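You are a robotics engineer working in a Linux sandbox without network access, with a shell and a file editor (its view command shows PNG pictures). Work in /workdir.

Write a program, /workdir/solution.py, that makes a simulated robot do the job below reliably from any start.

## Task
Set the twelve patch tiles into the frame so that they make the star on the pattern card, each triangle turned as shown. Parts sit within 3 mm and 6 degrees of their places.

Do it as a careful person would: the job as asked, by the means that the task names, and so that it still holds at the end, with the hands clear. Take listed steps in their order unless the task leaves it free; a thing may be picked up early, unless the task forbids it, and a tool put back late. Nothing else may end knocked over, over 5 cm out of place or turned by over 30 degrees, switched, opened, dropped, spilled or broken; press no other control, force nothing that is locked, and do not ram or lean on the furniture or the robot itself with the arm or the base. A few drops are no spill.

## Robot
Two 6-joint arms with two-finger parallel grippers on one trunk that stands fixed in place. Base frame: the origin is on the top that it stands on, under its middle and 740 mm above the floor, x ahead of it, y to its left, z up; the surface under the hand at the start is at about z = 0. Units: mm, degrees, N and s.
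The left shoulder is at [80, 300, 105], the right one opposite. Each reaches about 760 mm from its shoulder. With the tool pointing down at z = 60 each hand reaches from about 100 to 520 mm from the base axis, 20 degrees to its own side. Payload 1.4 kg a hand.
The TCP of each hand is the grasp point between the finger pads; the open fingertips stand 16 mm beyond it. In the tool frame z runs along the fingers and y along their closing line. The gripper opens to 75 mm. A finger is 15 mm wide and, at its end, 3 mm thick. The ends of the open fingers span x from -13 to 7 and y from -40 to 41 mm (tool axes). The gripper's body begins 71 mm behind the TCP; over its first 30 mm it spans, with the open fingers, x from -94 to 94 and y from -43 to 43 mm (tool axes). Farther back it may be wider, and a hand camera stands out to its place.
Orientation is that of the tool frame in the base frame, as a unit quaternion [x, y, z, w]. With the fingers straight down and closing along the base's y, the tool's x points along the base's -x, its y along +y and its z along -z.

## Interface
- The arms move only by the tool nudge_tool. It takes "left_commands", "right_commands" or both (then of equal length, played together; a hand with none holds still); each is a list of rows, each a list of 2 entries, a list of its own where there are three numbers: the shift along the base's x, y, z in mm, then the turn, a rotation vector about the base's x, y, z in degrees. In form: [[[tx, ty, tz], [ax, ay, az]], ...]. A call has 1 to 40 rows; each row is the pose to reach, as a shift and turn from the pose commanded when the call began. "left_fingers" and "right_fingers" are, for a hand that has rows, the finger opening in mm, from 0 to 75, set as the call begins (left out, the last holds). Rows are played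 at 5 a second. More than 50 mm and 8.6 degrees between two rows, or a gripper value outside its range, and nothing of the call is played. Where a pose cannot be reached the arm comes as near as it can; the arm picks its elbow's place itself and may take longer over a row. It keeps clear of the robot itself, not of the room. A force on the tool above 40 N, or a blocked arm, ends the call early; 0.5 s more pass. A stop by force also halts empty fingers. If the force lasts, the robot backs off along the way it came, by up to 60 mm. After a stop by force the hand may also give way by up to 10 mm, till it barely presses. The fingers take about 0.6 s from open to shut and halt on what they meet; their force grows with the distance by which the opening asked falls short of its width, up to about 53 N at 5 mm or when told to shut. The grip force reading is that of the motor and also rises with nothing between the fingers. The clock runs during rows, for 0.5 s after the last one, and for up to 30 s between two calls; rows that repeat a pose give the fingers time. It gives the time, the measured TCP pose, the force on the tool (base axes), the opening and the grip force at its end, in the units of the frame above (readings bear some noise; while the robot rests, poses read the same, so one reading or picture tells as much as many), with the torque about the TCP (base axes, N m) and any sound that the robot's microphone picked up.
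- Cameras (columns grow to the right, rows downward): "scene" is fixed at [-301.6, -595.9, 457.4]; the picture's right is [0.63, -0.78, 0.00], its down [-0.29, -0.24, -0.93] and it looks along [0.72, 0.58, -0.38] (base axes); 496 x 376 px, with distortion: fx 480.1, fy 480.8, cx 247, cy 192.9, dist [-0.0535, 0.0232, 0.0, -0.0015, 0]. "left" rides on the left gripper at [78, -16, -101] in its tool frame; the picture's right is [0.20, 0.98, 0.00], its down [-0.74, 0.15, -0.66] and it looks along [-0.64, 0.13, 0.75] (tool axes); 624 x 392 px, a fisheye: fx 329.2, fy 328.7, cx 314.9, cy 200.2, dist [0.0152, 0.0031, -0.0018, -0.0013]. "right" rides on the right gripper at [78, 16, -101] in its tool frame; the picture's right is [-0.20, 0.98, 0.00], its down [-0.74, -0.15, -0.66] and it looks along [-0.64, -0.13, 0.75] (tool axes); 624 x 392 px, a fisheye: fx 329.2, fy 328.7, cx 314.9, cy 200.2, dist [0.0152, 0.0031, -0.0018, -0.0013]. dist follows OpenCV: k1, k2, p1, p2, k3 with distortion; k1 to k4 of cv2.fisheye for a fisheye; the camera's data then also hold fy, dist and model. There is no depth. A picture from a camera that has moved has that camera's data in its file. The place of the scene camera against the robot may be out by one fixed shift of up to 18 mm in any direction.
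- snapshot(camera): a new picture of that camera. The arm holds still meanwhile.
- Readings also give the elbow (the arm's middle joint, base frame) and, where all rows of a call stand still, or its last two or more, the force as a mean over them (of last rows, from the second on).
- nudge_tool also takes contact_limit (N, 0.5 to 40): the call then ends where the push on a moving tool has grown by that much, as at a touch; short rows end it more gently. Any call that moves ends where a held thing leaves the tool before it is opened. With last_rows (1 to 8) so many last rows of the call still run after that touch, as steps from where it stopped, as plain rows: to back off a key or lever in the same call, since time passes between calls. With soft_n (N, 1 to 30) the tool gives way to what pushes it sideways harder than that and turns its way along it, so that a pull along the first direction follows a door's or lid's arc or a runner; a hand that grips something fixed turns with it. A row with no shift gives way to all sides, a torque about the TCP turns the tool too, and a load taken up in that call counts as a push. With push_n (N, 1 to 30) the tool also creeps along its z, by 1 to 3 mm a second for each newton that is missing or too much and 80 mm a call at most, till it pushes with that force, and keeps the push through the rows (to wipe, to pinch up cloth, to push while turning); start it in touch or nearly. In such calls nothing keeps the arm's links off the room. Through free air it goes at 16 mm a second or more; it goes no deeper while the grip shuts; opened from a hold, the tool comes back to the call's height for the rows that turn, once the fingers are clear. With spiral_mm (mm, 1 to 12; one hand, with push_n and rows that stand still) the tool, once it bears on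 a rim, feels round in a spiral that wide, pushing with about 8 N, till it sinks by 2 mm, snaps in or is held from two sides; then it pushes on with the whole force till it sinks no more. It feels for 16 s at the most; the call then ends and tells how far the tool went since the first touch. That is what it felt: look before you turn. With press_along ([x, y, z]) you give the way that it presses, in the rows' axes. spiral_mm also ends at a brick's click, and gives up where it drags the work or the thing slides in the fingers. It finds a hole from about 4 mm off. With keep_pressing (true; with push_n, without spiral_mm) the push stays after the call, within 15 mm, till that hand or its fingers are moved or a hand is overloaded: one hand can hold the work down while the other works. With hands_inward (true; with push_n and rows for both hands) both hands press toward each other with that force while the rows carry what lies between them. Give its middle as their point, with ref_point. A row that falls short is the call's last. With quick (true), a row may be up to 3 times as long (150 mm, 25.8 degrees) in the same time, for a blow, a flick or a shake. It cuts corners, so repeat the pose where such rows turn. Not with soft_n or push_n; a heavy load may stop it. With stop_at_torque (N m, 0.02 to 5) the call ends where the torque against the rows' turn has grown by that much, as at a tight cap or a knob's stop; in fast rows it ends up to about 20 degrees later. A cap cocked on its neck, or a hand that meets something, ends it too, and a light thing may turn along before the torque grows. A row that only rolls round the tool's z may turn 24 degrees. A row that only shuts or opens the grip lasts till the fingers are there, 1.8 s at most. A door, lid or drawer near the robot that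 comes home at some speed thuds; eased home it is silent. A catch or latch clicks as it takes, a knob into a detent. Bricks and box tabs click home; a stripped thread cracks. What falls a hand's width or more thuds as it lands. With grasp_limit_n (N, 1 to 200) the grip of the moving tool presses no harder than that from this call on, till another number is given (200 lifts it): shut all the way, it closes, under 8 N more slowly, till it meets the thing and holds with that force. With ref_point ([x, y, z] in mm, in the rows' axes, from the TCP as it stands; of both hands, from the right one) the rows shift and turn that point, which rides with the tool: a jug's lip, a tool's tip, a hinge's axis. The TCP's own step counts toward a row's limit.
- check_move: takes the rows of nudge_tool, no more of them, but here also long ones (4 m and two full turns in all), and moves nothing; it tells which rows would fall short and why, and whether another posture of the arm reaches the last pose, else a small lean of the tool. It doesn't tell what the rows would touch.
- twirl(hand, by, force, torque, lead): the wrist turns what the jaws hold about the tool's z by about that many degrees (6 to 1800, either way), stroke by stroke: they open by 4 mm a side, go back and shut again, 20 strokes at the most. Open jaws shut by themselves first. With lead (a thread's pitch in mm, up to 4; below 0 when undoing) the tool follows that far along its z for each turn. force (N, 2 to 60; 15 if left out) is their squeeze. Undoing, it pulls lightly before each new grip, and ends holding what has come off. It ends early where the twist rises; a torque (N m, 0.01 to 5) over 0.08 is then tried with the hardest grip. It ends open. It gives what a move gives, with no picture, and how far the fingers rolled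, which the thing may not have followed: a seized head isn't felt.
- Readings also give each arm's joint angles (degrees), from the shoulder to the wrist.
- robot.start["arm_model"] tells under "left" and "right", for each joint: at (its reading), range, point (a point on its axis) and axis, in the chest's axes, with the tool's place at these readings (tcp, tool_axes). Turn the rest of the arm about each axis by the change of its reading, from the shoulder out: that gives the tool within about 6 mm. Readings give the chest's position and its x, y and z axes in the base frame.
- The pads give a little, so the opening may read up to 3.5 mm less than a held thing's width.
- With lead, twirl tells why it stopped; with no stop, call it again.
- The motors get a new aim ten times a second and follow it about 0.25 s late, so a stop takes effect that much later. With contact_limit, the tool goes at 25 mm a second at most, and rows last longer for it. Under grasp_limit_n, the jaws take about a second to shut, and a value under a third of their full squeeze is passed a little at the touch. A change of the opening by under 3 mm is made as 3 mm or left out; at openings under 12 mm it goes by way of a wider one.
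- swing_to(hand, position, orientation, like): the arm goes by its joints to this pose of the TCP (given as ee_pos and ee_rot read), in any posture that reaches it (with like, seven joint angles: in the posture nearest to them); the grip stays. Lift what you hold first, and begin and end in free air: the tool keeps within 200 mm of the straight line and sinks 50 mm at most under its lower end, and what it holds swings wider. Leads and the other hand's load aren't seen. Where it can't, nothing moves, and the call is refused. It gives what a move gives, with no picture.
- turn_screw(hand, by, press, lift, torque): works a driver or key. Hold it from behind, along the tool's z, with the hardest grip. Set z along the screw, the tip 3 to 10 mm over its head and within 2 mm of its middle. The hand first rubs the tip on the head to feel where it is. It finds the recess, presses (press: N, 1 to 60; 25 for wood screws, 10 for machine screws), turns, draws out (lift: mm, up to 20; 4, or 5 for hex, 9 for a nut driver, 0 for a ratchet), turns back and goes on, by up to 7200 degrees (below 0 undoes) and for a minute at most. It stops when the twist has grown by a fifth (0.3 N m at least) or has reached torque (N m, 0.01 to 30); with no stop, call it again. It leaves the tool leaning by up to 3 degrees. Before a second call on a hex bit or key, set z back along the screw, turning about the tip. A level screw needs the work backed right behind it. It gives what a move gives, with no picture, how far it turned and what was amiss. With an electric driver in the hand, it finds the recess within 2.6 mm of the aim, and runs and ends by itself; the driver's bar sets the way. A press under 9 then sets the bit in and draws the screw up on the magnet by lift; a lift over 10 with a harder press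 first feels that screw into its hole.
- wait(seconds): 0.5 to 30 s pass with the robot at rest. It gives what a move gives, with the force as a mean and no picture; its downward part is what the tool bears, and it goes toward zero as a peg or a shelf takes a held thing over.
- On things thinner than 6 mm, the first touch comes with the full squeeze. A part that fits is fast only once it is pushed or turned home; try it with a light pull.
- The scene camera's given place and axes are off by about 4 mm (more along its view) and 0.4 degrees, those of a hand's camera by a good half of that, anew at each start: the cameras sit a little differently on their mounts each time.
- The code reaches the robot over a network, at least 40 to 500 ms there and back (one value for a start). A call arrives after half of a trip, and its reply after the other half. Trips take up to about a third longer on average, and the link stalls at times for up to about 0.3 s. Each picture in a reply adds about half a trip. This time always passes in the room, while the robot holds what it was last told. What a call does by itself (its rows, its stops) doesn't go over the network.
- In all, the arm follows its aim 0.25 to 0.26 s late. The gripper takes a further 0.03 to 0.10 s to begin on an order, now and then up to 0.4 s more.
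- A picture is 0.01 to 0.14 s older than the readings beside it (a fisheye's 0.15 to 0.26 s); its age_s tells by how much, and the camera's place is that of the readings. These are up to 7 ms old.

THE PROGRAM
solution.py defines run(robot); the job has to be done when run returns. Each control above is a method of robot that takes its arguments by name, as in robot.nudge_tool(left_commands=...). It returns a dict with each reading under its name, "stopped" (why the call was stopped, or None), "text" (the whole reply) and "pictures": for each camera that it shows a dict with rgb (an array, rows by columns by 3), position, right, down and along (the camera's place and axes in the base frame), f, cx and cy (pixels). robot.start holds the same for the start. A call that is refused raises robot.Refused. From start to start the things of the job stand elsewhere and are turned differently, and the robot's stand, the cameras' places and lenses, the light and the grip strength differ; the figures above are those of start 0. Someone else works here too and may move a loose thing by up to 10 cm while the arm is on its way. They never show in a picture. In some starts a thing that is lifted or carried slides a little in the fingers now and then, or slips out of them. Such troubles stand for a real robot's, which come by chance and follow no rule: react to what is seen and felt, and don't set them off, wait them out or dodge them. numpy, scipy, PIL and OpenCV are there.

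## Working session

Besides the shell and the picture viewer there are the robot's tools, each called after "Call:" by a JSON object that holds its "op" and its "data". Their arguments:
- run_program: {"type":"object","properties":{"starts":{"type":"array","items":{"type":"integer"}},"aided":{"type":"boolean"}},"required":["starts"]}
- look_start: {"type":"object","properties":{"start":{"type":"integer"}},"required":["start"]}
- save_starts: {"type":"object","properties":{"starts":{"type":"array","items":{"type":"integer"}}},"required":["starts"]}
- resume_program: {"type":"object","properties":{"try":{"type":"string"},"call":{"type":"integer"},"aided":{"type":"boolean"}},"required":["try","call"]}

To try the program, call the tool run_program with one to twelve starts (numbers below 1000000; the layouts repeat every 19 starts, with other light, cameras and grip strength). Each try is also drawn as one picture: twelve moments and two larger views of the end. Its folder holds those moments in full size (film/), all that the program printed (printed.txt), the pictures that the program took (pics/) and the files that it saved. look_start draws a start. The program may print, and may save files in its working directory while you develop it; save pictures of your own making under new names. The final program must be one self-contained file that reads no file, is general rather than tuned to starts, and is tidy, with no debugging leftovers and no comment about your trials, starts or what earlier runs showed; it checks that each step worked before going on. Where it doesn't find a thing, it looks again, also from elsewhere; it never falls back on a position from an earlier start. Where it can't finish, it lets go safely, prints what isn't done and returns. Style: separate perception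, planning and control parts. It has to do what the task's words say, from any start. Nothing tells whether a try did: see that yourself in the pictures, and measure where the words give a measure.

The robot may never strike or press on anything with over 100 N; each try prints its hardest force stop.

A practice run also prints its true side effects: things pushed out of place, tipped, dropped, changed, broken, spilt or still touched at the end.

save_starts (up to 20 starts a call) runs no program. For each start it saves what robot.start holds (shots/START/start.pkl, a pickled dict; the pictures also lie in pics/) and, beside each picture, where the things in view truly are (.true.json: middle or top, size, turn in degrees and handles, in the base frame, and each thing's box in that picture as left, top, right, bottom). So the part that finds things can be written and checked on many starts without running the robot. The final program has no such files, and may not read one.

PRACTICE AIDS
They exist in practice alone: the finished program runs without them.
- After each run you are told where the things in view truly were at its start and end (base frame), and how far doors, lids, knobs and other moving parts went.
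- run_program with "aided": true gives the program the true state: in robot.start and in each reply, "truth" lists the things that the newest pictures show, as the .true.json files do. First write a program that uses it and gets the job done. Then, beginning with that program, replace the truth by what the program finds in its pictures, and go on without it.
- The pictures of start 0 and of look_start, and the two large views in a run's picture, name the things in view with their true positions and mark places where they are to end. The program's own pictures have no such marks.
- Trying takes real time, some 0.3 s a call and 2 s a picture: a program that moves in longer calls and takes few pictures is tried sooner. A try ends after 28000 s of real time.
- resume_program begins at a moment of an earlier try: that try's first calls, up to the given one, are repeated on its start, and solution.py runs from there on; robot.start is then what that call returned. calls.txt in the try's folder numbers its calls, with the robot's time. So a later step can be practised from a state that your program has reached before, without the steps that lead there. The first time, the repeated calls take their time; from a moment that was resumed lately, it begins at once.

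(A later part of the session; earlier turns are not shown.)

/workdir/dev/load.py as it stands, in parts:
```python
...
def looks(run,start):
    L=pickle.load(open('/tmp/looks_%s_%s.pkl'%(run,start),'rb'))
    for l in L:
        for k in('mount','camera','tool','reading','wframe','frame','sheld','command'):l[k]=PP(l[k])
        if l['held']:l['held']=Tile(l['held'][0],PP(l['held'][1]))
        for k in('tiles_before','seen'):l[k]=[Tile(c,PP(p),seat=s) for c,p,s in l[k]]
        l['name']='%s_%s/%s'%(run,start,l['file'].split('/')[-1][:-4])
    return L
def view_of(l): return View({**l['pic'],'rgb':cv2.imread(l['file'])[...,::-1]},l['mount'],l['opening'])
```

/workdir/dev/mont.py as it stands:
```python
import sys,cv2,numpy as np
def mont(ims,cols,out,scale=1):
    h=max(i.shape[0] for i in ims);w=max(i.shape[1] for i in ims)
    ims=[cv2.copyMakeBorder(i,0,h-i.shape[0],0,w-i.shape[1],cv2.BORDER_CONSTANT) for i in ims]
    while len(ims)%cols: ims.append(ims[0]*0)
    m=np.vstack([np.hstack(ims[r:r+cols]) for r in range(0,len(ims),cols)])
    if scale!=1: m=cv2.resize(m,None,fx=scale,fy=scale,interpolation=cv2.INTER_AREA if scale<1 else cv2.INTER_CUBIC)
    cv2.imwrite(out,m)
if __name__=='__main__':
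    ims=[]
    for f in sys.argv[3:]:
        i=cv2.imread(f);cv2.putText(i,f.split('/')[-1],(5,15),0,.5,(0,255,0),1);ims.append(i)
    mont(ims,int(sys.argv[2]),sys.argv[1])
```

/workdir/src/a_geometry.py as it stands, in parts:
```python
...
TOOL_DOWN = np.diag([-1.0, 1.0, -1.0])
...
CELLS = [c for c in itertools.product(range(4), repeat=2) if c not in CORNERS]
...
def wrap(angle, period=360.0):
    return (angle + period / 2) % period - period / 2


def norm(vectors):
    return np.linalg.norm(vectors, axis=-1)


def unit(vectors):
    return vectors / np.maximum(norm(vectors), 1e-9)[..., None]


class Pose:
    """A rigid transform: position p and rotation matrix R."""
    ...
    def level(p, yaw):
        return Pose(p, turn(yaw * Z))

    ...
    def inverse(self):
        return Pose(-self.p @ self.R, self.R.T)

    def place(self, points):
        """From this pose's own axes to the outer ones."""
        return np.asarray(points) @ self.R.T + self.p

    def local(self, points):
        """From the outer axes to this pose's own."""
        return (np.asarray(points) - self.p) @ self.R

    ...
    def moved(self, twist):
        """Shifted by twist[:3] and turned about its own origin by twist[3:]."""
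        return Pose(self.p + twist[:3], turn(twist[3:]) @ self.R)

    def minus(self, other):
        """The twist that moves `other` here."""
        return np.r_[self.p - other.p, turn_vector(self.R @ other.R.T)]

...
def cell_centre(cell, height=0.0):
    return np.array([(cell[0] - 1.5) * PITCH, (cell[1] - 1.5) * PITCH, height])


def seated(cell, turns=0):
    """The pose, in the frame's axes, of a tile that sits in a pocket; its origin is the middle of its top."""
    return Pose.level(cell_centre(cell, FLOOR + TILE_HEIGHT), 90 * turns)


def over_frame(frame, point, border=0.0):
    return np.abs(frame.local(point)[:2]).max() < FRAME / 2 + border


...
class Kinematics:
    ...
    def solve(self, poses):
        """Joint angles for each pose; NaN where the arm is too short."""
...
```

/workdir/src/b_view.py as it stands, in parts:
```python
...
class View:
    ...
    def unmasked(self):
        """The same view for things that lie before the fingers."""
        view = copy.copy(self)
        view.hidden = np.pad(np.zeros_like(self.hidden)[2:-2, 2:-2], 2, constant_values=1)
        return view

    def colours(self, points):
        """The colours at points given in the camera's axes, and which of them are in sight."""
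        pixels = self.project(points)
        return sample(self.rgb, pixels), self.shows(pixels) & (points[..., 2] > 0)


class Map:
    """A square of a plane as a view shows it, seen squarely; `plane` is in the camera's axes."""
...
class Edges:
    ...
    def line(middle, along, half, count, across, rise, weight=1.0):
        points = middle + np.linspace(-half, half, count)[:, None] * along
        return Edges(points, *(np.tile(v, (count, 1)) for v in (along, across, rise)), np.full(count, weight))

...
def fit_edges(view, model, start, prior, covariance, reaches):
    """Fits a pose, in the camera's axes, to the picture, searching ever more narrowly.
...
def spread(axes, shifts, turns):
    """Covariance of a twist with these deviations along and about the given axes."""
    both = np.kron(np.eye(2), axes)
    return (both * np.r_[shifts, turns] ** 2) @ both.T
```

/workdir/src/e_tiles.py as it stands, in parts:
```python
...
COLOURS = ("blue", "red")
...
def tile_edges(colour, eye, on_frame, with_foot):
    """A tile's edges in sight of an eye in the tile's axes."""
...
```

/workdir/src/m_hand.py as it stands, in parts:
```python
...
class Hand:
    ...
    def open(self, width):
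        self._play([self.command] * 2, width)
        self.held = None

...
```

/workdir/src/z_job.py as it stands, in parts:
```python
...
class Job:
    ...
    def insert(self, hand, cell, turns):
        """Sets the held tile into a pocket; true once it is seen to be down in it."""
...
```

View /tmp/a.png

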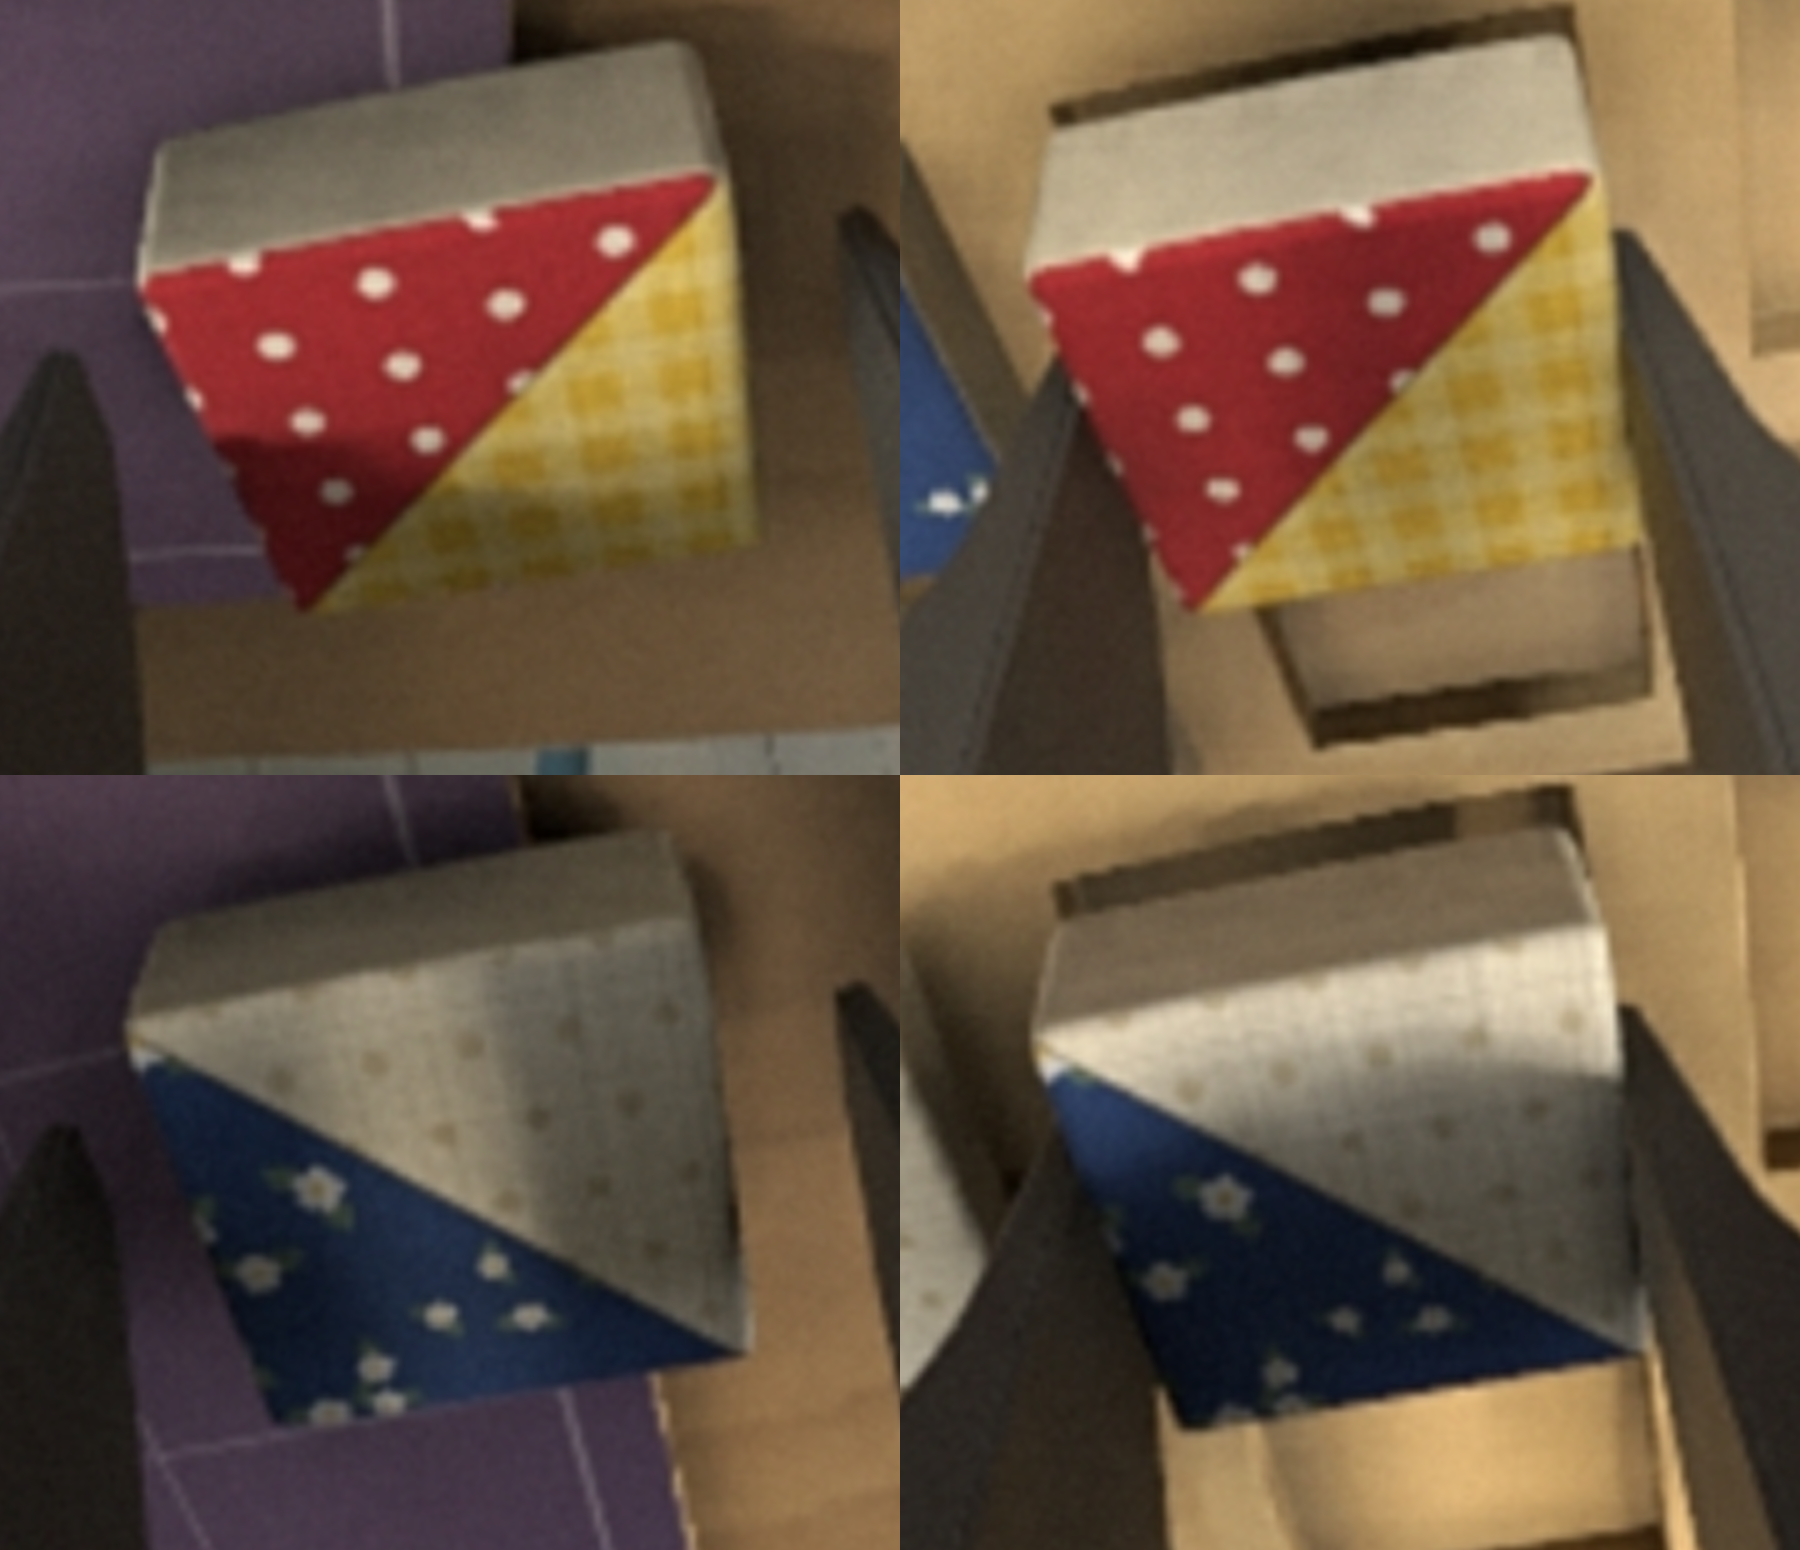

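```bash
cd /workdir && cat > dev/t13.py <<'EOF'
import sys;sys.path.insert(0,'/workdir/dev')
from load import *
for s in(0,3):
  g=0;prev=None
  for l in looks(7,s):
    if l['held'] and not prev:g+=1
    prev=l['held']
    if l['held'] and l['frame']:
        h=l['sheld'] or l['tool']@l['held'].pose
        loc=l['frame'].inverse()@h;c=min(CELLS,key=lambda c:norm(loc.p[:2]-cell_centre(c)[:2]));rel=loc.minus(seated(c,round(loc.yaw/90)))
        if rel[2]<7.5:
            inh=l['tool'].inverse()@h
            print(l['name'],g,l['held'].colour,'q',round((h.yaw-(l['tool']@Pose(R=TOOL_DOWN)).yaw)/90)%4,'pitch %.0f'%(180-inh.tilt),c,'' if l['sheld'] else 'None',np.round(rel,1),'F',l['force'],'cmd-read',np.round(l['command'].p-l['reading'].p,1))
EOF
python3 dev/t13.py
```

```text
7_0/054_right 1 blue q 3 pitch 1 (2, 0)  [ 1.  -0.9  4.5  0.1 -0.5  0.2] F [ 3.   3.6 11.1] cmd-read [-0.6  1.  -4.8]
7_0/063_right 1 blue q 3 pitch 1 (2, 0) None [ 0.6  1.6 -1.8  0.6 -0.2  0.1] F [-4.8 -4.8 -1.9] cmd-read [ 0.1 -1.4 -0.1]
7_0/072_right 1 blue q 3 pitch 0 (2, 0)  [ 1.2  2.  -2.4  1.7 -0.   0.6] F [-3.9 -2.2 -0.8] cmd-read [-0.  -1.1  0.1]
7_0/109_right 3 red q 2 pitch 9 (2, 1)  [-0.1 -0.1  2.8  0.4  0.  -0.2] F [1.5 2.4 6.3] cmd-read [ 0.6 -0.3 -3. ]
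7_0/130_left 4 red q 2 pitch 9 (2, 1)  [-0.2 -1.4  2.7 -0.4 -0.5  0.1] F [ 2.1 -0.8  7.3] cmd-read [-0.1  0.3 -3.6]
7_0/149_left 5 red q 2 pitch 9 (2, 1)  [ 4.1 -0.2 -1.4  0.2 -1.3  0.4] F [-1.5  1.4  0.5] cmd-read [-3.5 -0.  -0.3]
7_0/167_left 6 blue q 1 pitch 9 (3, 2)  [ 2.8  1.  -2.  -0.6 -0.7  0.3] F [-3.2  3.  -0.7] cmd-read [-1.4  0.6  0.2]
7_0/189_left 7 blue q 2 pitch 8 (3, 1)  [ 3.2  0.5 -2.   0.4 -1.6  0.2] F [-3.8  3.1 -1.4] cmd-read [-2.2 -0.5 -0.1]
7_0/210_left 8 blue q 0 pitch 1 (2, 3)  [ 0.1 -1.9 -3.2 -0.8 -0.1 -0.2] F [-2.3  1.6 -1.1] cmd-read [0.1 1.1 1.2]
7_0/229_left 9 red q 0 pitch 3 (2, 2)  [ 1.2 -3.4 -3.3 -1.5 -0.4 -0.5] F [-2.7  1.9 -1.6] cmd-read [-0.5  1.7  0.1]
7_0/247_left 10 red q 0 pitch 2 (1, 2)  [-0.7  0.4  2.  -0.6  0.7  0.4] F [3.7 1.  8.8] cmd-read [ 1.2  0.3 -3. ]
7_0/332_left 14 blue q 3 pitch 20 (1, 3)  [-0.9  0.7  0.1  0.3  0.  -0.2] F [0.1 1.2 2.4] cmd-read [ 0.8 -1.2 -0.9]
7_0/349_left 15 blue q 2 pitch 2 (1, 3)  [ 1.6 -0.6 -3.4 -0.  -1.3  0.1] F [ 1.4 -1.3  2.4] cmd-read [-0.6  0.3  0.8]
7_0/370_right 16 blue q 0 pitch 2 (1, 0)  [-0.1  2.4 -2.7  0.3 -0.3 -0. ] F [-1.3 -2.  -0.4] cmd-read [-0.5 -0.9  1. ]
7_0/403_right 18 red q 1 pitch 2 (1, 1)  [ 0.   0.6  2.   0.7  0.4 -0.6] F [1.8 2.5 5.7] cmd-read [ 0.5 -1.1 -3.1]
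7_0/523_right 25 blue q 0 pitch 8 (0, 2)  [ 3.8  0.  -3.7 -0.1 -0.4 -0.2] F [ 2.1  2.9 -0.5] cmd-read [-2.5 -0.6  1.3]
7_0/586_right 29 blue q 3 pitch 3 (0, 1) None [-1.5  0.4  1.   0.2  0.6 -0.6] F [2.7 2.5 6.7] cmd-read [ 2.  -0.7 -2.3]
7_0/675_right 34 blue q 3 pitch 23 (0, 1)  [ 6.5 -0.7 -0.9 -0.3 -1.2 -0.3] F [0.6 1.2 1.5] cmd-read [-3.2  0.1 -1.1]
7_3/096_right 2 blue q 2 pitch 1 (3, 1)  [ 1.9  0.3 -1.9 -0.5 -0.9 -0.1] F [-2.9 -1.5 -1. ] cmd-read [-0.7 -0.4  0. ]
7_3/114_right 3 blue q 0 pitch 8 (3, 2)  [ 1.4  4.1 -3.9  0.7 -0.1  0.2] F [3.2 2.  0.2] cmd-read [-1.3 -2.7  1.4]
7_3/137_right 4 blue q 3 pitch 2 (2, 0)  [ 0.1  0.5  3.  -0.9 -0.4  0.5] F [ 2.4  3.4 11.8] cmd-read [-0.5  0.9 -4.1]
7_3/146_right 4 blue q 3 pitch 2 (2, 0)  [ 0.8  3.  -2.8  1.4 -0.3  0.2] F [-1.9 -2.1 -1.4] cmd-read [-0.3 -1.1 -0.1]
7_3/193_right 6 red q 2 pitch 2 (2, 1)  [-0.1  0.5  2.6  0.5 -0.2 -0.3] F [ 0.1 -1.7  5.7] cmd-read [ 0.1 -0.6 -3.2]
7_3/210_right 7 red q 2 pitch 8 (2, 1)  [-1.1  0.7  2.1  0.2  0.1 -0.4] F [-0.5 -1.3  8. ] cmd-read [ 1.1 -0.6 -3.1]
7_3/227_right 8 red q 2 pitch 8 (2, 1)  [-0.9  0.5  2.2  0.3  0.2  0. ] F [-0.2  0.1  8.3] cmd-read [ 0.6 -0.4 -2.7]
7_3/244_right 9 red q 2 pitch 8 (2, 1)  [ 0.5 -0.2  2.1  0.5  0.1 -0.2] F [-0.7 -1.2  6.9] cmd-read [ 0.1 -0.1 -3.1]
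7_3/262_right 10 red q 2 pitch 2 (2, 1)  [ 0.6  0.5  1.9  0.7 -0.3 -0.4] F [-1.5  0.1  5.7] cmd-read [-0.2 -0.7 -2.9]
7_3/280_right 11 red q 2 pitch 9 (2, 1)  [-0.7  0.9  2.3  0.2 -0.3 -0.3] F [-1.6 -0.8  7.3] cmd-read [ 0.2  0.1 -3.4]
7_3/298_right 12 red q 2 pitch 2 (2, 1)  [ 3.5  0.1 -3.5 -0.5 -0.6 -0.4] F [-1.6 -1.2 -0.5] cmd-read [-2.7  0.2  1.3]
7_3/361_right 16 red q 1 pitch 1 (1, 1)  [-1.1  0.5  1.5  0.7  1.5 -0.3] F [-0.6  0.4  9. ] cmd-read [ 0.7  0.1 -2. ]
7_3/377_right 17 red q 1 pitch 3 (1, 1)  [ 3.2 -0.1 -3.5 -0.2 -1.1  0.3] F [0.1 0.  0. ] cmd-read [-2.3  0.6  1.4]
7_3/394_right 18 blue q 2 pitch 17 (1, 0)  [ 0.4 -0.4 -2.2 -1.3 -0.2 -0.3] F [ 1.9  0.  -0.1] cmd-read [-0.6  1.   0.5]
7_3/462_left 21 blue q 0 pitch 3 (2, 3)  [ 2.  -3.6 -3.9 -2.6 -1.1 -0.6] F [-2.7  2.2  1. ] cmd-read [-1.2  1.4 -0.1]
7_3/481_left 22 red q 3 pitch 8 (2, 2)  [-0.7 -0.4  1.4  0.   0.4 -0.2] F [ 1.6 -3.5  6.9] cmd-read [ 0.6  0.8 -2.3]
7_3/517_right 24 red q 2 pitch 8 (2, 2)  [ 0.9 -0.8  1.9 -0.4  0.1 -0.1] F [2.6 2.5 8.1] cmd-read [-0.7  0.8 -2.9]
7_3/533_right 25 red q 2 pitch 8 (2, 2)  [ 0.2 -0.5  2.1 -0.4  0.   0.1] F [-2.6 -2.2  5.2] cmd-read [-0.5  0.9 -3. ]
7_3/551_right 26 red q 2 pitch 9 (2, 2) None [ 1.4  3.1 -2.8  1.2 -0.  -0.2] F [2.4 1.4 0.5] cmd-read [-0.4 -3.5  1.3]
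7_3/557_right 26 red q 2 pitch 9 (2, 2)  [-0.5 -0.1  3.  -0.1 -0.6  0.2] F [-2.7 -1.6  4.6] cmd-read [-0.3  0.8 -3.1]
7_3/573_right 27 red q 2 pitch 7 (2, 2)  [ 0.8  3.6 -4.2  1.4  0.1 -0.4] F [2.8 1.8 0.4] cmd-read [-0.5 -2.5  2. ]
7_3/609_left 29 blue q 3 pitch 3 (1, 3)  [ 0.1 -4.1 -4.2 -1.2 -0.1  0.1] F [-2.1  2.7 -0.4] cmd-read [-0.4  1.5  0.6]
7_3/655_left 32 red q 0 pitch 8 (1, 2)  [ 4.7  0.5 -3.4 -0.2 -1.3  0.2] F [ 2.4 -2.4  2.5] cmd-read [-2.4  0.2  1.4]
7_3/706_left 35 blue q 2 pitch 1 (0, 2)  [ 2.2  0.6  2.9 -0.9 -0.6 -0.2] F [-2.5  1.4  4.1] cmd-read [-2.9 -1.2 -3.1]
```

```bash
cd /workdir && cat > dev/t14.py <<'EOF'
import sys;sys.path.insert(0,'/workdir/dev')
from load import *
L={l['name']:l for s in(0,3) for l in looks(7,s)}
ims=[]
for n in('7_0/054_right','7_0/109_right','7_0/247_left','7_3/137_right','7_3/193_right','7_3/481_left'):
    l=L[n];v=view_of(l).unmasked();cam=l['camera'];h=l['sheld'];fr=l['frame']
    e=fr.local(cam.p);p=fr.local(h.p);k=(e[2]-35)/(e[2]-p[2]);h2=Pose(cam.p+k*(h.p-cam.p),h.R)
    print(n,k,fr.local(h2.p),'eye',h2.local(cam.p))
    m=Map(v,cam.inverse()@h2,30,.1);im=np.ascontiguousarray(np.clip(m.rgb[...,::-1]*1.2,0,255).astype(np.uint8))
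    cv2.rectangle(im,(75,75),(525,525),(0,255,0),1);cv2.line(im,(75,525),(525,75),(0,255,0),1);cv2.putText(im,n,(5,15),0,.5,(0,255,255),1);ims.append(im)
mont(ims,3,'/tmp/a.png')
EOF
python3 dev/t14.py
```

```text
7_0/054_right 0.9861466809832025 [ 30.82 -92.09  35.  ] eye [-14.55 -82.22 103.85]
7_0/109_right 0.9660514121394878 [ 26.62 -29.55  35.  ] eye [ 94.38 -16.69  92.15]
7_0/247_left 0.964939257294845 [-33.46  29.74  35.  ] eye [-77.14 -17.94 108.8 ]
7_3/137_right 0.9730841369061154 [ 29.57 -91.65  35.  ] eye [-19.07 -77.62 105.92]
7_3/193_right 0.9688294960129825 [ 27.45 -28.99  35.  ] eye [ 75.34 -18.03 105.99]
7_3/481_left 0.9536366321484235 [24.73 28.87 35.  ] eye [ 16.   -94.72  93.27]
```

View /tmp/a.png

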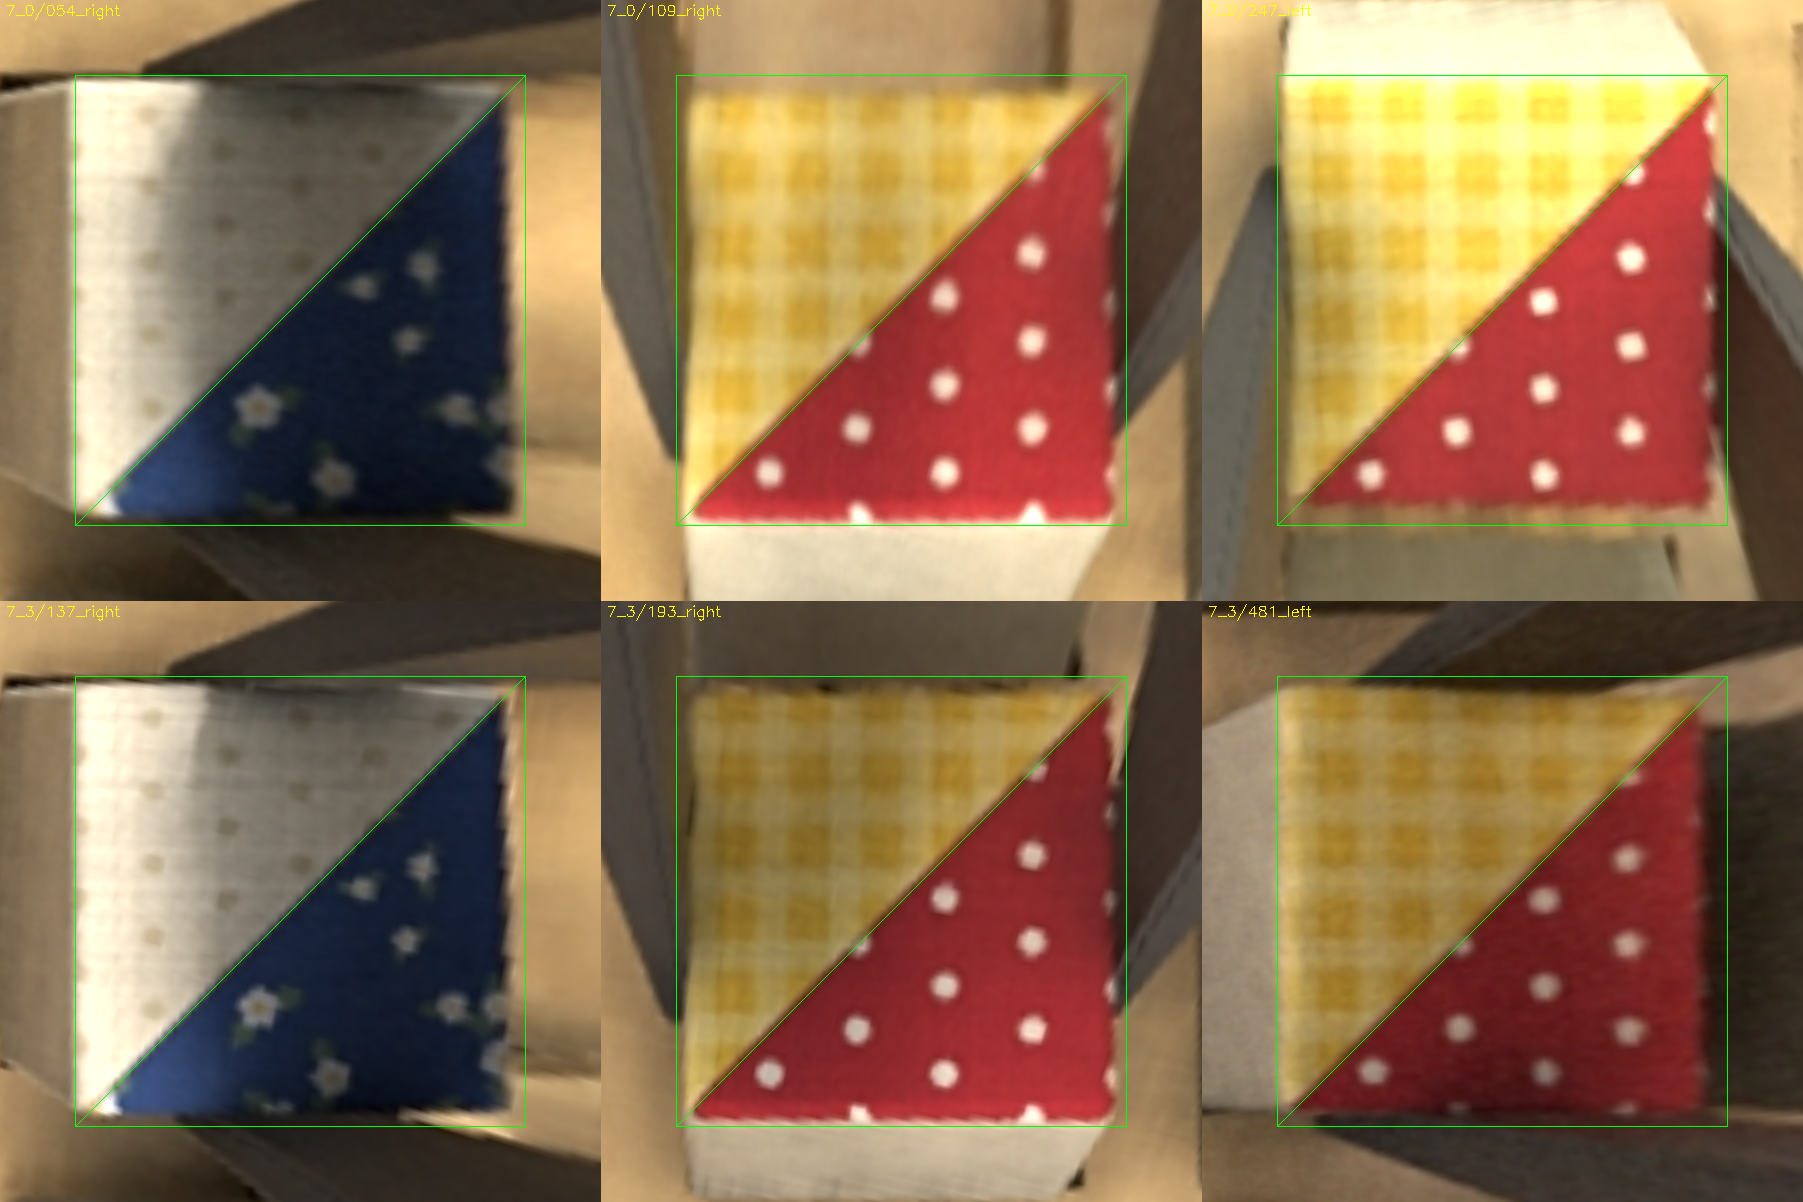

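```bash
cd /workdir && cat > dev/t15.py <<'EOF'
import sys;sys.path.insert(0,'/workdir/dev')
from load import *
for s in(0,3):
  G={};gen={}
  for l in looks(7,s):
    if not l['frame']:continue
    fr=l['frame'];e=fr.local(l['camera'].p)
    if l['held']:
        p=fr.local(l['tool'].p);c=min(CELLS,key=lambda c:norm(p[:2]-cell_centre(c)[:2]))
        if p[2]<55:gen[c]=gen.get(c,0)+1
    for t in l['seen']:
        loc=fr.inverse()@t.pose;c=min(CELLS,key=lambda c:norm(loc.p[:2]-cell_centre(c)[:2]))
        if norm(loc.p[:2]-cell_centre(c)[:2])<10 and loc.tilt<3 and norm(loc.p-e)<260:G.setdefault((c,gen.get(c,0),t.colour),[]).append((e,loc.p))
  for k,v in G.items():
    if len(v)<12:continue
    E,P=np.array(v).transpose(1,0,2);D=unit(P-E);w=np.ones(len(E))
    for _ in range(5):
        M=(np.eye(3)-D[:,:,None]*D[:,None,:])*w[:,None,None];x=np.linalg.solve(M.sum(0),(M@E[...,None]).sum(0))[:,0]
        r=norm(np.cross(D,x-E));w=1/(1+(r/.5)**2)
    k_=norm(x-E)/norm(P-E)
    print(s,k,len(v),'centre',x-cell_centre(k[0]),'sd z %.2f'%(.5*np.sqrt(np.linalg.inv(M.sum(0))[2,2])),'res %.2f'%np.median(r),'scale %.3f +- %.3f'%(np.median(k_),k_.std()))
EOF
python3 dev/t15.py
```

```text
0 ((2, 0), 9, 'blue') 45 centre [ 0.78 -0.18 28.36] sd z 0.16 res 0.12 scale 0.995 +- 0.004
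0 ((2, 1), 6, 'red') 40 centre [-0.1  -0.62 28.29] sd z 0.15 res 0.20 scale 0.987 +- 0.013
0 ((3, 2), 2, 'blue') 32 centre [-0.02  0.4  28.3 ] sd z 0.16 res 0.10 scale 0.992 +- 0.005
0 ((3, 1), 4, 'blue') 23 centre [-0.23 -0.14 28.16] sd z 0.20 res 0.21 scale 0.987 +- 0.010
0 ((2, 3), 2, 'blue') 37 centre [-0.21  0.31 28.18] sd z 0.19 res 0.21 scale 0.994 +- 0.008
0 ((2, 2), 3, 'red') 22 centre [ 0.55 -0.03 28.26] sd z 0.22 res 0.16 scale 0.991 +- 0.008
0 ((1, 2), 2, 'red') 33 centre [ 0.64  0.27 28.33] sd z 0.17 res 0.17 scale 0.991 +- 0.007
0 ((1, 3), 8, 'blue') 23 centre [-0.55 -0.82 28.31] sd z 0.29 res 0.10 scale 0.989 +- 0.005
0 ((1, 0), 2, 'blue') 17 centre [-0.63 -0.25 28.35] sd z 0.25 res 0.15 scale 0.990 +- 0.007
0 ((1, 1), 2, 'red') 14 centre [-0.54 -0.11 28.32] sd z 0.26 res 0.14 scale 0.989 +- 0.007
0 ((0, 2), 2, 'blue') 18 centre [ 0.    0.29 28.27] sd z 0.29 res 0.13 scale 0.997 +- 0.004
3 ((3, 1), 2, 'blue') 83 centre [-0.24  0.19 28.86] sd z 0.16 res 0.19 scale 0.991 +- 0.012
3 ((3, 2), 2, 'blue') 48 centre [ 0.37  0.01 28.29] sd z 0.14 res 0.10 scale 0.994 +- 0.009
3 ((2, 0), 5, 'blue') 59 centre [ 0.36  0.34 28.37] sd z 0.21 res 0.11 scale 0.994 +- 0.005
3 ((2, 1), 14, 'red') 47 centre [-0.29  0.33 28.55] sd z 0.14 res 0.14 scale 0.987 +- 0.031
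3 ((1, 1), 4, 'red') 31 centre [-0.43  0.6  28.38] sd z 0.18 res 0.12 scale 0.992 +- 0.019
3 ((1, 0), 2, 'blue') 17 centre [ 0.12  0.06 28.36] sd z 0.28 res 0.11 scale 0.996 +- 0.004
3 ((2, 3), 5, 'blue') 40 centre [ 0.74  0.44 28.32] sd z 0.14 res 0.16 scale 0.997 +- 0.007
3 ((2, 2), 13, 'red') 12 centre [-0.06 -0.38 28.42] sd z 0.26 res 0.11 scale 0.988 +- 0.012
3 ((1, 3), 2, 'blue') 14 centre [-0.46  0.04 28.26] sd z 0.29 res 0.10 scale 0.996 +- 0.003
```

```bash
cd /workdir && cat > dev/tex.py <<'EOF'
"""development-only reference: pose of a tile by aligning its print with a mean template"""
from load import *
STEP=.4;tk=np.arange(-20,20.01,STEP);GRID=np.stack(np.meshgrid(tk,tk,[0.],indexing='ij'),-1)[:,:,0]
DARK=(GRID[...,0]+GRID[...,1])
W0=(np.abs(DARK)>3)&(np.abs(GRID).max(-1)<18.6)
def feat(v,pose):
    rgb,sh=v.colours(pose.place(GRID));g=np.log(rgb[...,1]*.5+rgb[...,2]*.5+8)
    out=np.zeros_like(g)
    for m in(DARK>2,DARK<-2):
        m=m.astype(np.float32);out+=m*(g-cv2.GaussianBlur(g*m,(0,0),5)/np.maximum(cv2.GaussianBlur(m,(0,0),5),1e-3))
    return cv2.GaussianBlur(out,(0,0),.8),sh
def align(v,pose,T,cov,iters=8):
    prior=pose;S=np.linalg.inv(cov);gx,gy=np.gradient(T,STEP)
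    for it in range(iters):
        f,sh=feat(v,pose);w=W0&sh
        if w.mean()<.6*W0.mean():return None,0
        a=(f[w]@T[w])/(T[w]@T[w]);r=f[w]/max(a,.2)-T[w]
        P=GRID[w];e=pose.inverse().p;d=(P-e)/(P-e)[:,2:]
        g=np.c_[gx[w],gy[w],-(gx[w]*d[:,0]+gy[w]*d[:,1])]   # change of sampled value for a shift of the point (tile axes)
        J=np.c_[g@pose.R.T,np.radians(np.cross(P,g))@pose.R.T];wt=1/(1+(r/.15)**2)/.3**2
        pose=pose.moved(-np.linalg.solve((J.T*wt)@J+S,(J.T*wt)@r+S@pose.minus(prior)))
    return pose,np.corrcoef(f[w],T[w])[0,1]
EOF
cat > dev/t16.py <<'EOF'
import sys;sys.path.insert(0,'/workdir/dev')
from tex import *
G={}
for s in(0,3):
  gen={}
  for l in looks(7,s):
    if not l['frame']:continue
    fr=l['frame'];e=fr.local(l['camera'].p)
    if l['held']:
        p=fr.local(l['tool'].p);c=min(CELLS,key=lambda c:norm(p[:2]-cell_centre(c)[:2]))
        if p[2]<55:gen[c]=gen.get(c,0)+1
    for t in l['seen']:
        loc=fr.inverse()@t.pose;c=min(CELLS,key=lambda c:norm(loc.p[:2]-cell_centre(c)[:2]))
        if norm(loc.p[:2]-cell_centre(c)[:2])<10 and loc.tilt<3 and norm(loc.p-e)<260:G.setdefault((s,c,gen.get(c,0),t.colour),[]).append((e,loc,l))
def tri(E,P):
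    D=unit(P-E);w=np.ones(len(E))
    for _ in range(5):
        M=(np.eye(3)-D[:,:,None]*D[:,None,:])*w[:,None,None];x=np.linalg.solve(M.sum(0),(M@E[...,None]).sum(0))[:,0]
        r=norm(np.cross(D,x-E));w=1/(1+(r/.5)**2)
    return x
items=[]
for k,v in G.items():
    if len(v)<12:continue
    x=tri(np.array([a[0] for a in v]),np.array([a[1].p for a in v]));y0=v[0][1].yaw;yaw=y0+np.median([wrap(a[1].yaw-y0) for a in v])
    for e,loc,l in v:items.append((k,l,Pose.level(x,yaw),norm(e-x)))
pickle.dump([(k,l['name'],(p.p,p.R),d) for k,l,p,d in items],open('/tmp/seated.pkl','wb'))
near=[(k,view_of(l),l['camera'].inverse()@l['frame']@p) for k,l,p,d in items if d<185];print(len(near))
T={}
for col in COLOURS:
    mine=[(v,p) for k,v,p in near if k[3]==col]
    for rnd in range(3):
        F=[feat(v,p) for v,p in mine];T[col]=sum(f*s for f,s in F)/sum(s for f,s in F)
        new=[align(v,p,T[col],spread(p.R,(1,1,.01),(.01,.01,1)),4) for v,p in mine]
        print(col,len(mine),np.median([c for _,c in new]))
        mine=[(v,q) for (v,p),(q,c) in zip(mine,new) if c>.4]
    d=[]
    for v,p in mine:
        q,c=align(v,p,T[col],spread(p.R,(5,5,5),(.3,.3,3)));d.append(norm(q.p)/norm(p.p))
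    print('free scale',np.median(d),np.std(d))
pickle.dump(T,open('/workdir/dev/templates.pkl','wb'))
mont([cv2.resize(np.clip(128+T[c]*150,0,255).astype(np.uint8),None,fx=5,fy=5) for c in COLOURS],2,'/tmp/a.png')
EOF
time python3 dev/t16.py
```

```text
360
blue 256 0.987117789921663
blue 256 0.9879250680482734
blue 256 0.9879382475532454
free scale 0.9995380541403698 0.002164034521102863
red 104 0.9918024802244432
red 104 0.9916319280305788
red 104 0.9916286467636483
free scale 0.9999115198830821 0.0013467631516391914
real	0m19.984s
user	0m18.859s
sys	0m1.212s
```

View /tmp/a.png

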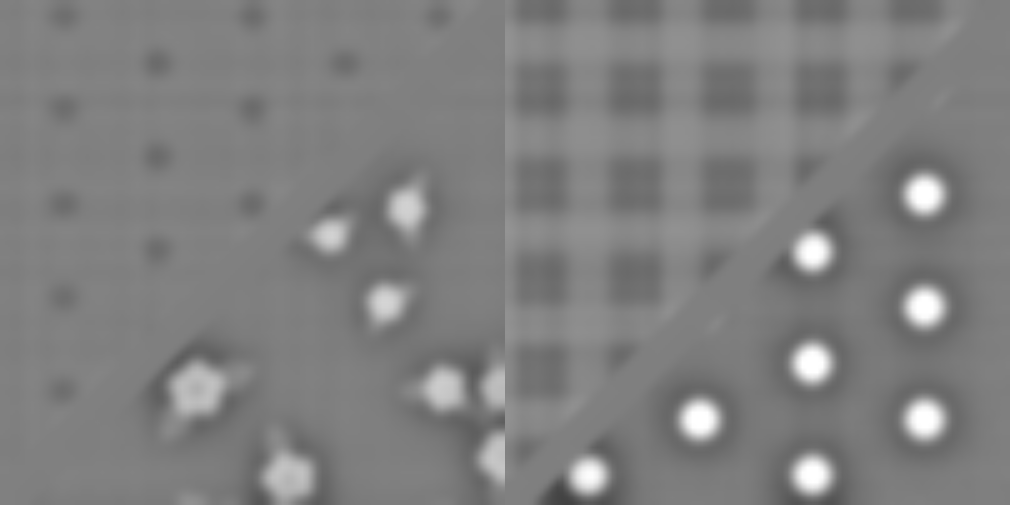

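```bash
cd /workdir && cat > dev/ref.py <<'EOF'
"""ref.py RUN START... : reference poses (camera axes) of held and near tiles"""
import sys;sys.path.insert(0,'/workdir/dev')
from tex import *
T=pickle.load(open('/workdir/dev/templates.pkl','rb'));run=int(sys.argv[1])
for s in sys.argv[2:]:
  out=[]
  for l in looks(run,s):
    v=view_of(l);cam=l['camera']
    if l['held']:
        back=l['mount'].inverse();p=cam.inverse()@l['sheld'] if l['sheld'] else back@l['held'].pose;col=l['held'].colour
        vu=v.unmasked()
        if not l['sheld']:p=fit_edges(vu,lambda pose,_:tile_edges(col,pose.inverse().p,True,True),p,p,spread(back.R,(8,1.5,8),(.7,12,.7)),(14,9,6,4,2.5,2)).pose
        p=Pose(p.p*.975,p.R);q,c=align(vu,p,T[col],spread(p.R,(5,5,5),(3,3,3)),12)
        out.append((l['name'],'held',col,(q.p,q.R),c))
    for t in l['seen']:
        p=cam.inverse()@t.pose
        if norm(p.p)<230:
            p=Pose(p.p*.99,p.R);q,c=align(v,p,T[t.colour],spread(p.R,(5,5,5),(3,3,3)),8)
            if q:out.append((l['name'],'frame' if over_frame(l['wframe'],t.pose.p) else 'loose',t.colour,(q.p,q.R),c))
  pickle.dump(out,open('/tmp/ref_%s_%s.pkl'%(run,s),'wb'));print(len(out),np.percentile([o[4] for o in out],[1,10,50]))
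EOF
export OMP_NUM_THREADS=1 OPENBLAS_NUM_THREADS=1
(python3 dev/ref.py 7 0 & python3 dev/ref.py 7 3 & wait)
cat > dev/t17.py <<'EOF'
import sys;sys.path.insert(0,'/workdir/dev')
from load import *
for s in(0,3):
  L={l['name']:l for l in looks(7,s)};last=None
  for n,kind,col,p,c in pickle.load(open('/tmp/ref_7_%d.pkl'%s,'rb')):
    l=L[n]
    if kind=='held' and l['frame']:
        h=l['camera']@Pose(*p);loc=l['frame'].inverse()@h;cc=min(CELLS,key=lambda c:norm(loc.p[:2]-cell_centre(c)[:2]));rel=loc.minus(seated(cc,round(loc.yaw/90)))+[0,0,.7,0,0,0]
        if rel[2]<7.5:print(n,col,'%.2f'%c,cc,'before',np.round(last,1),'now',np.round(rel,1),'Fz',l['force'][2],'cmd-read',np.round(l['command'].p-l['reading'].p,1))
        last=rel[:3]
EOF
python3 dev/t17.py
```

```text
482 [0.86 0.95 0.98]
615 [0.9  0.97 0.99]
7_0/054_right blue 0.96 (2, 0) before [ 0.2  1.3 11.4] now [ 1.1 -0.3  4.6  1.3 -2.1 -0. ] Fz 11.1 cmd-read [-0.6  1.  -4.8]
7_0/063_right blue 0.95 (2, 0) before [ 0.4  0.6 10.8] now [ 0.7  2.2 -1.7  1.6 -1.6 -0.1] Fz -1.9 cmd-read [ 0.1 -1.4 -0.1]
7_0/072_right blue 0.96 (2, 0) before [-0.1  0.9 10.5] now [ 1.   2.1 -1.5  1.9 -1.4  0. ] Fz -0.8 cmd-read [-0.  -1.1  0.1]
7_0/109_right red 0.99 (2, 1) before [-1.5 -0.2 12.5] now [-0.7 -0.1  4.2  0.3  0.2 -0.2] Fz 6.3 cmd-read [ 0.6 -0.3 -3. ]
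7_0/130_left red 0.99 (2, 1) before [-0.8 -0.2 13.7] now [-0.9 -1.7  4.3 -0.3 -0.2  0.1] Fz 7.3 cmd-read [-0.1  0.3 -3.6]
7_0/149_left red 0.99 (2, 1) before [-0.5 -0.1 14.2] now [ 2.7 -0.6  0.8  0.2 -0.7  0.7] Fz 0.5 cmd-read [-3.5 -0.  -0.3]
7_0/167_left blue 0.98 (3, 2) before [ 0.5  1.  11.9] now [ 2.6  1.  -1.1 -0.2 -0.7  0.6] Fz -0.7 cmd-read [-1.4  0.6  0.2]
7_0/189_left blue 0.99 (3, 1) before [-0.2  0.3 11.2] now [ 2.3  0.2 -0.3  0.4 -1.1  0.3] Fz -1.4 cmd-read [-2.2 -0.5 -0.1]
7_0/210_left blue 0.92 (2, 3) before [ 0.1 -0.6 12.3] now [ 0.2 -1.8 -2.4 -1.6 -0.2 -0.3] Fz -1.1 cmd-read [0.1 1.1 1.2]
7_0/229_left red 0.96 (2, 2) before [ 0.1 -1.2 12.8] now [ 0.8 -2.6 -1.2 -0.8 -1.2  0.1] Fz -1.6 cmd-read [-0.5  1.7  0.1]
7_0/247_left red 0.99 (1, 2) before [ 0.1  0.4 13.7] now [-0.8  0.2  3.1  0.3  0.7  0.7] Fz 8.8 cmd-read [ 1.2  0.3 -3. ]
7_0/332_left blue 0.96 (1, 3) before [-0.1 -0.3 14. ] now [-0.9  0.9  2.3  1.2  0.9 -0.1] Fz 2.4 cmd-read [ 0.8 -1.2 -0.9]
7_0/349_left blue 0.99 (1, 3) before [ 0.8 -0.1 13. ] now [ 1.4 -0.9 -2.2 -0.2 -1.7 -0.2] Fz 2.4 cmd-read [-0.6  0.3  0.8]
7_0/370_right blue 0.96 (1, 0) before [-0.2 -0.  12.8] now [-0.2  2.2 -1.7  0.9 -0.6 -0. ] Fz -0.4 cmd-read [-0.5 -0.9  1. ]
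7_0/403_right red 0.99 (1, 1) before [-0.3 -0.2 13.3] now [-0.4  0.8  3.6  0.9  0.4 -0.5] Fz 5.7 cmd-read [ 0.5 -1.1 -3.1]
7_0/523_right blue 0.98 (0, 2) before [ 0.8  0.  13.3] now [ 3.   0.2 -2.3 -0.3 -0.5 -0.3] Fz -0.5 cmd-read [-2.5 -0.6  1.3]
7_0/586_right blue 0.98 (0, 1) before [-1.   0.5 12.7] now [-2.2  0.7  3.   0.7  1.1 -0.4] Fz 6.7 cmd-read [ 2.  -0.7 -2.3]
7_0/675_right blue 0.92 (0, 1) before [ 0.3  0.1 11.2] now [ 3.6 -0.1  1.3 -0.3 -0.3 -0.8] Fz 1.5 cmd-read [-3.2  0.1 -1.1]
7_3/096_right blue 0.98 (3, 1) before [ 1.7 -1.1 12.4] now [ 2.1  0.1 -1.3 -0.2 -1.8 -0.3] Fz -1.0 cmd-read [-0.7 -0.4  0. ]
7_3/114_right blue 0.97 (3, 2) before [ 0.8 -1.5 12.3] now [ 1.2  3.1 -2.4  0.3 -0.1  0.3] Fz 0.2 cmd-read [-1.3 -2.7  1.4]
7_3/137_right blue 0.97 (2, 0) before [ 1.1  0.9 11.8] now [ 0.2  0.9  3.4 -0.3 -0.7  0.7] Fz 11.8 cmd-read [-0.5  0.9 -4.1]
7_3/146_right blue 0.97 (2, 0) before [ 0.6  0.7 10.2] now [ 0.7  2.7 -1.6  1.3 -1.   0.1] Fz -1.4 cmd-read [-0.3 -1.1 -0.1]
7_3/193_right red 0.99 (2, 1) before [-0.1 -0.9 12.8] now [-0.1  0.4  3.5  0.2 -0.4 -0.5] Fz 5.7 cmd-read [ 0.1 -0.6 -3.2]
7_3/210_right red 0.99 (2, 1) before [-0.5 -0.4 14.2] now [-1.9  0.8  3.6 -0.   0.7 -0.4] Fz 8.0 cmd-read [ 1.1 -0.6 -3.1]
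7_3/227_right red 0.99 (2, 1) before [-0.5  0.  13.9] now [-1.5  0.5  3.7  0.4  0.6  0.1] Fz 8.3 cmd-read [ 0.6 -0.4 -2.7]
7_3/244_right red 0.99 (2, 1) before [-0.9 -0.1 14.1] now [-0.2 -0.1  3.6  0.2  0.5 -0.3] Fz 6.9 cmd-read [ 0.1 -0.1 -3.1]
7_3/262_right red 0.99 (2, 1) before [-1.5  0.7 14.7] now [ 0.1  0.6  3.7  1.1  0.1 -0.1] Fz 5.7 cmd-read [-0.2 -0.7 -2.9]
7_3/280_right red 0.99 (2, 1) before [-0.4 -0.5 13.4] now [-1.4  1.   3.8  0.1  0.2 -0.2] Fz 7.3 cmd-read [ 0.2  0.1 -3.4]
7_3/298_right red 0.99 (2, 1) before [-1.7  0.3 14.2] now [ 2.8  0.2 -1.5 -0.  -0.1 -0.2] Fz -0.5 cmd-read [-2.7  0.2  1.3]
7_3/361_right red 0.99 (1, 1) before [ 0.5  1.4 13.1] now [-1.2  0.7  2.7  0.5  1.4 -0.2] Fz 9.0 cmd-read [ 0.7  0.1 -2. ]
7_3/377_right red 0.99 (1, 1) before [ 0.4  0.5 13.4] now [ 2.6  0.3 -1.7 -0.4 -0.5  0.1] Fz 0.0 cmd-read [-2.3  0.6  1.4]
7_3/394_right blue 0.97 (1, 0) before [-0.  -0.8 12.5] now [ 0.1 -0.6 -1.5 -3.6 -1.5 -0.4] Fz -0.1 cmd-read [-0.6  1.   0.5]
7_3/462_left blue 0.94 (2, 3) before [-1.3 -0.5 10.6] now [ 1.4 -2.4 -1.3 -1.7 -1.  -0.5] Fz 1.0 cmd-read [-1.2  1.4 -0.1]
7_3/481_left red 0.98 (2, 2) before [-1.2 -1.2 14.2] now [-1.8 -0.4  3.3 -1.1  1.7 -1. ] Fz 6.9 cmd-read [ 0.6  0.8 -2.3]
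7_3/517_right red 0.98 (2, 2) before [ 0.9 -1.4 13.8] now [ 0.9 -1.4  3.4 -0.7  0.2  0. ] Fz 8.1 cmd-read [-0.7  0.8 -2.9]
7_3/533_right red 0.98 (2, 2) before [-0.1 -1.6 13.3] now [ 0.2 -1.   3.5 -0.7 -0.2  0.1] Fz 5.2 cmd-read [-0.5  0.9 -3. ]
7_3/551_right red 0.99 (2, 2) before [ 0.8 -0.6 15.1] now [ 1.4  2.5 -1.5  0.8 -0.3 -0.3] Fz 0.5 cmd-read [-0.4 -3.5  1.3]
7_3/557_right red 0.99 (2, 2) before [ 0.1 -0.7 11.9] now [-0.5 -0.6  4.3 -0.5 -1.1  0. ] Fz 4.6 cmd-read [-0.3  0.8 -3.1]
7_3/573_right red 0.99 (2, 2) before [ 0.7 -1.7 15.1] now [ 0.6  2.4 -2.2  0.7  0.3 -0. ] Fz 0.4 cmd-read [-0.5 -2.5  2. ]
7_3/609_left blue 0.95 (1, 3) before [ 0.8 -0.3 13.5] now [-0.1 -2.9 -1.6 -0.6 -0.2  0.1] Fz -0.4 cmd-read [-0.4  1.5  0.6]
7_3/655_left red 0.98 (1, 2) before [ 0.7 -0.2 12.1] now [ 3.9  0.3 -1.8  0.  -0.5  0.4] Fz 2.5 cmd-read [-2.4  0.2  1.4]
7_3/706_left blue 0.98 (0, 2) before [-1.2  0.6 10.3] now [ 2.   0.8  3.5 -0.3  0.1 -0.6] Fz 4.1 cmd-read [-2.9 -1.2 -3.1]
```

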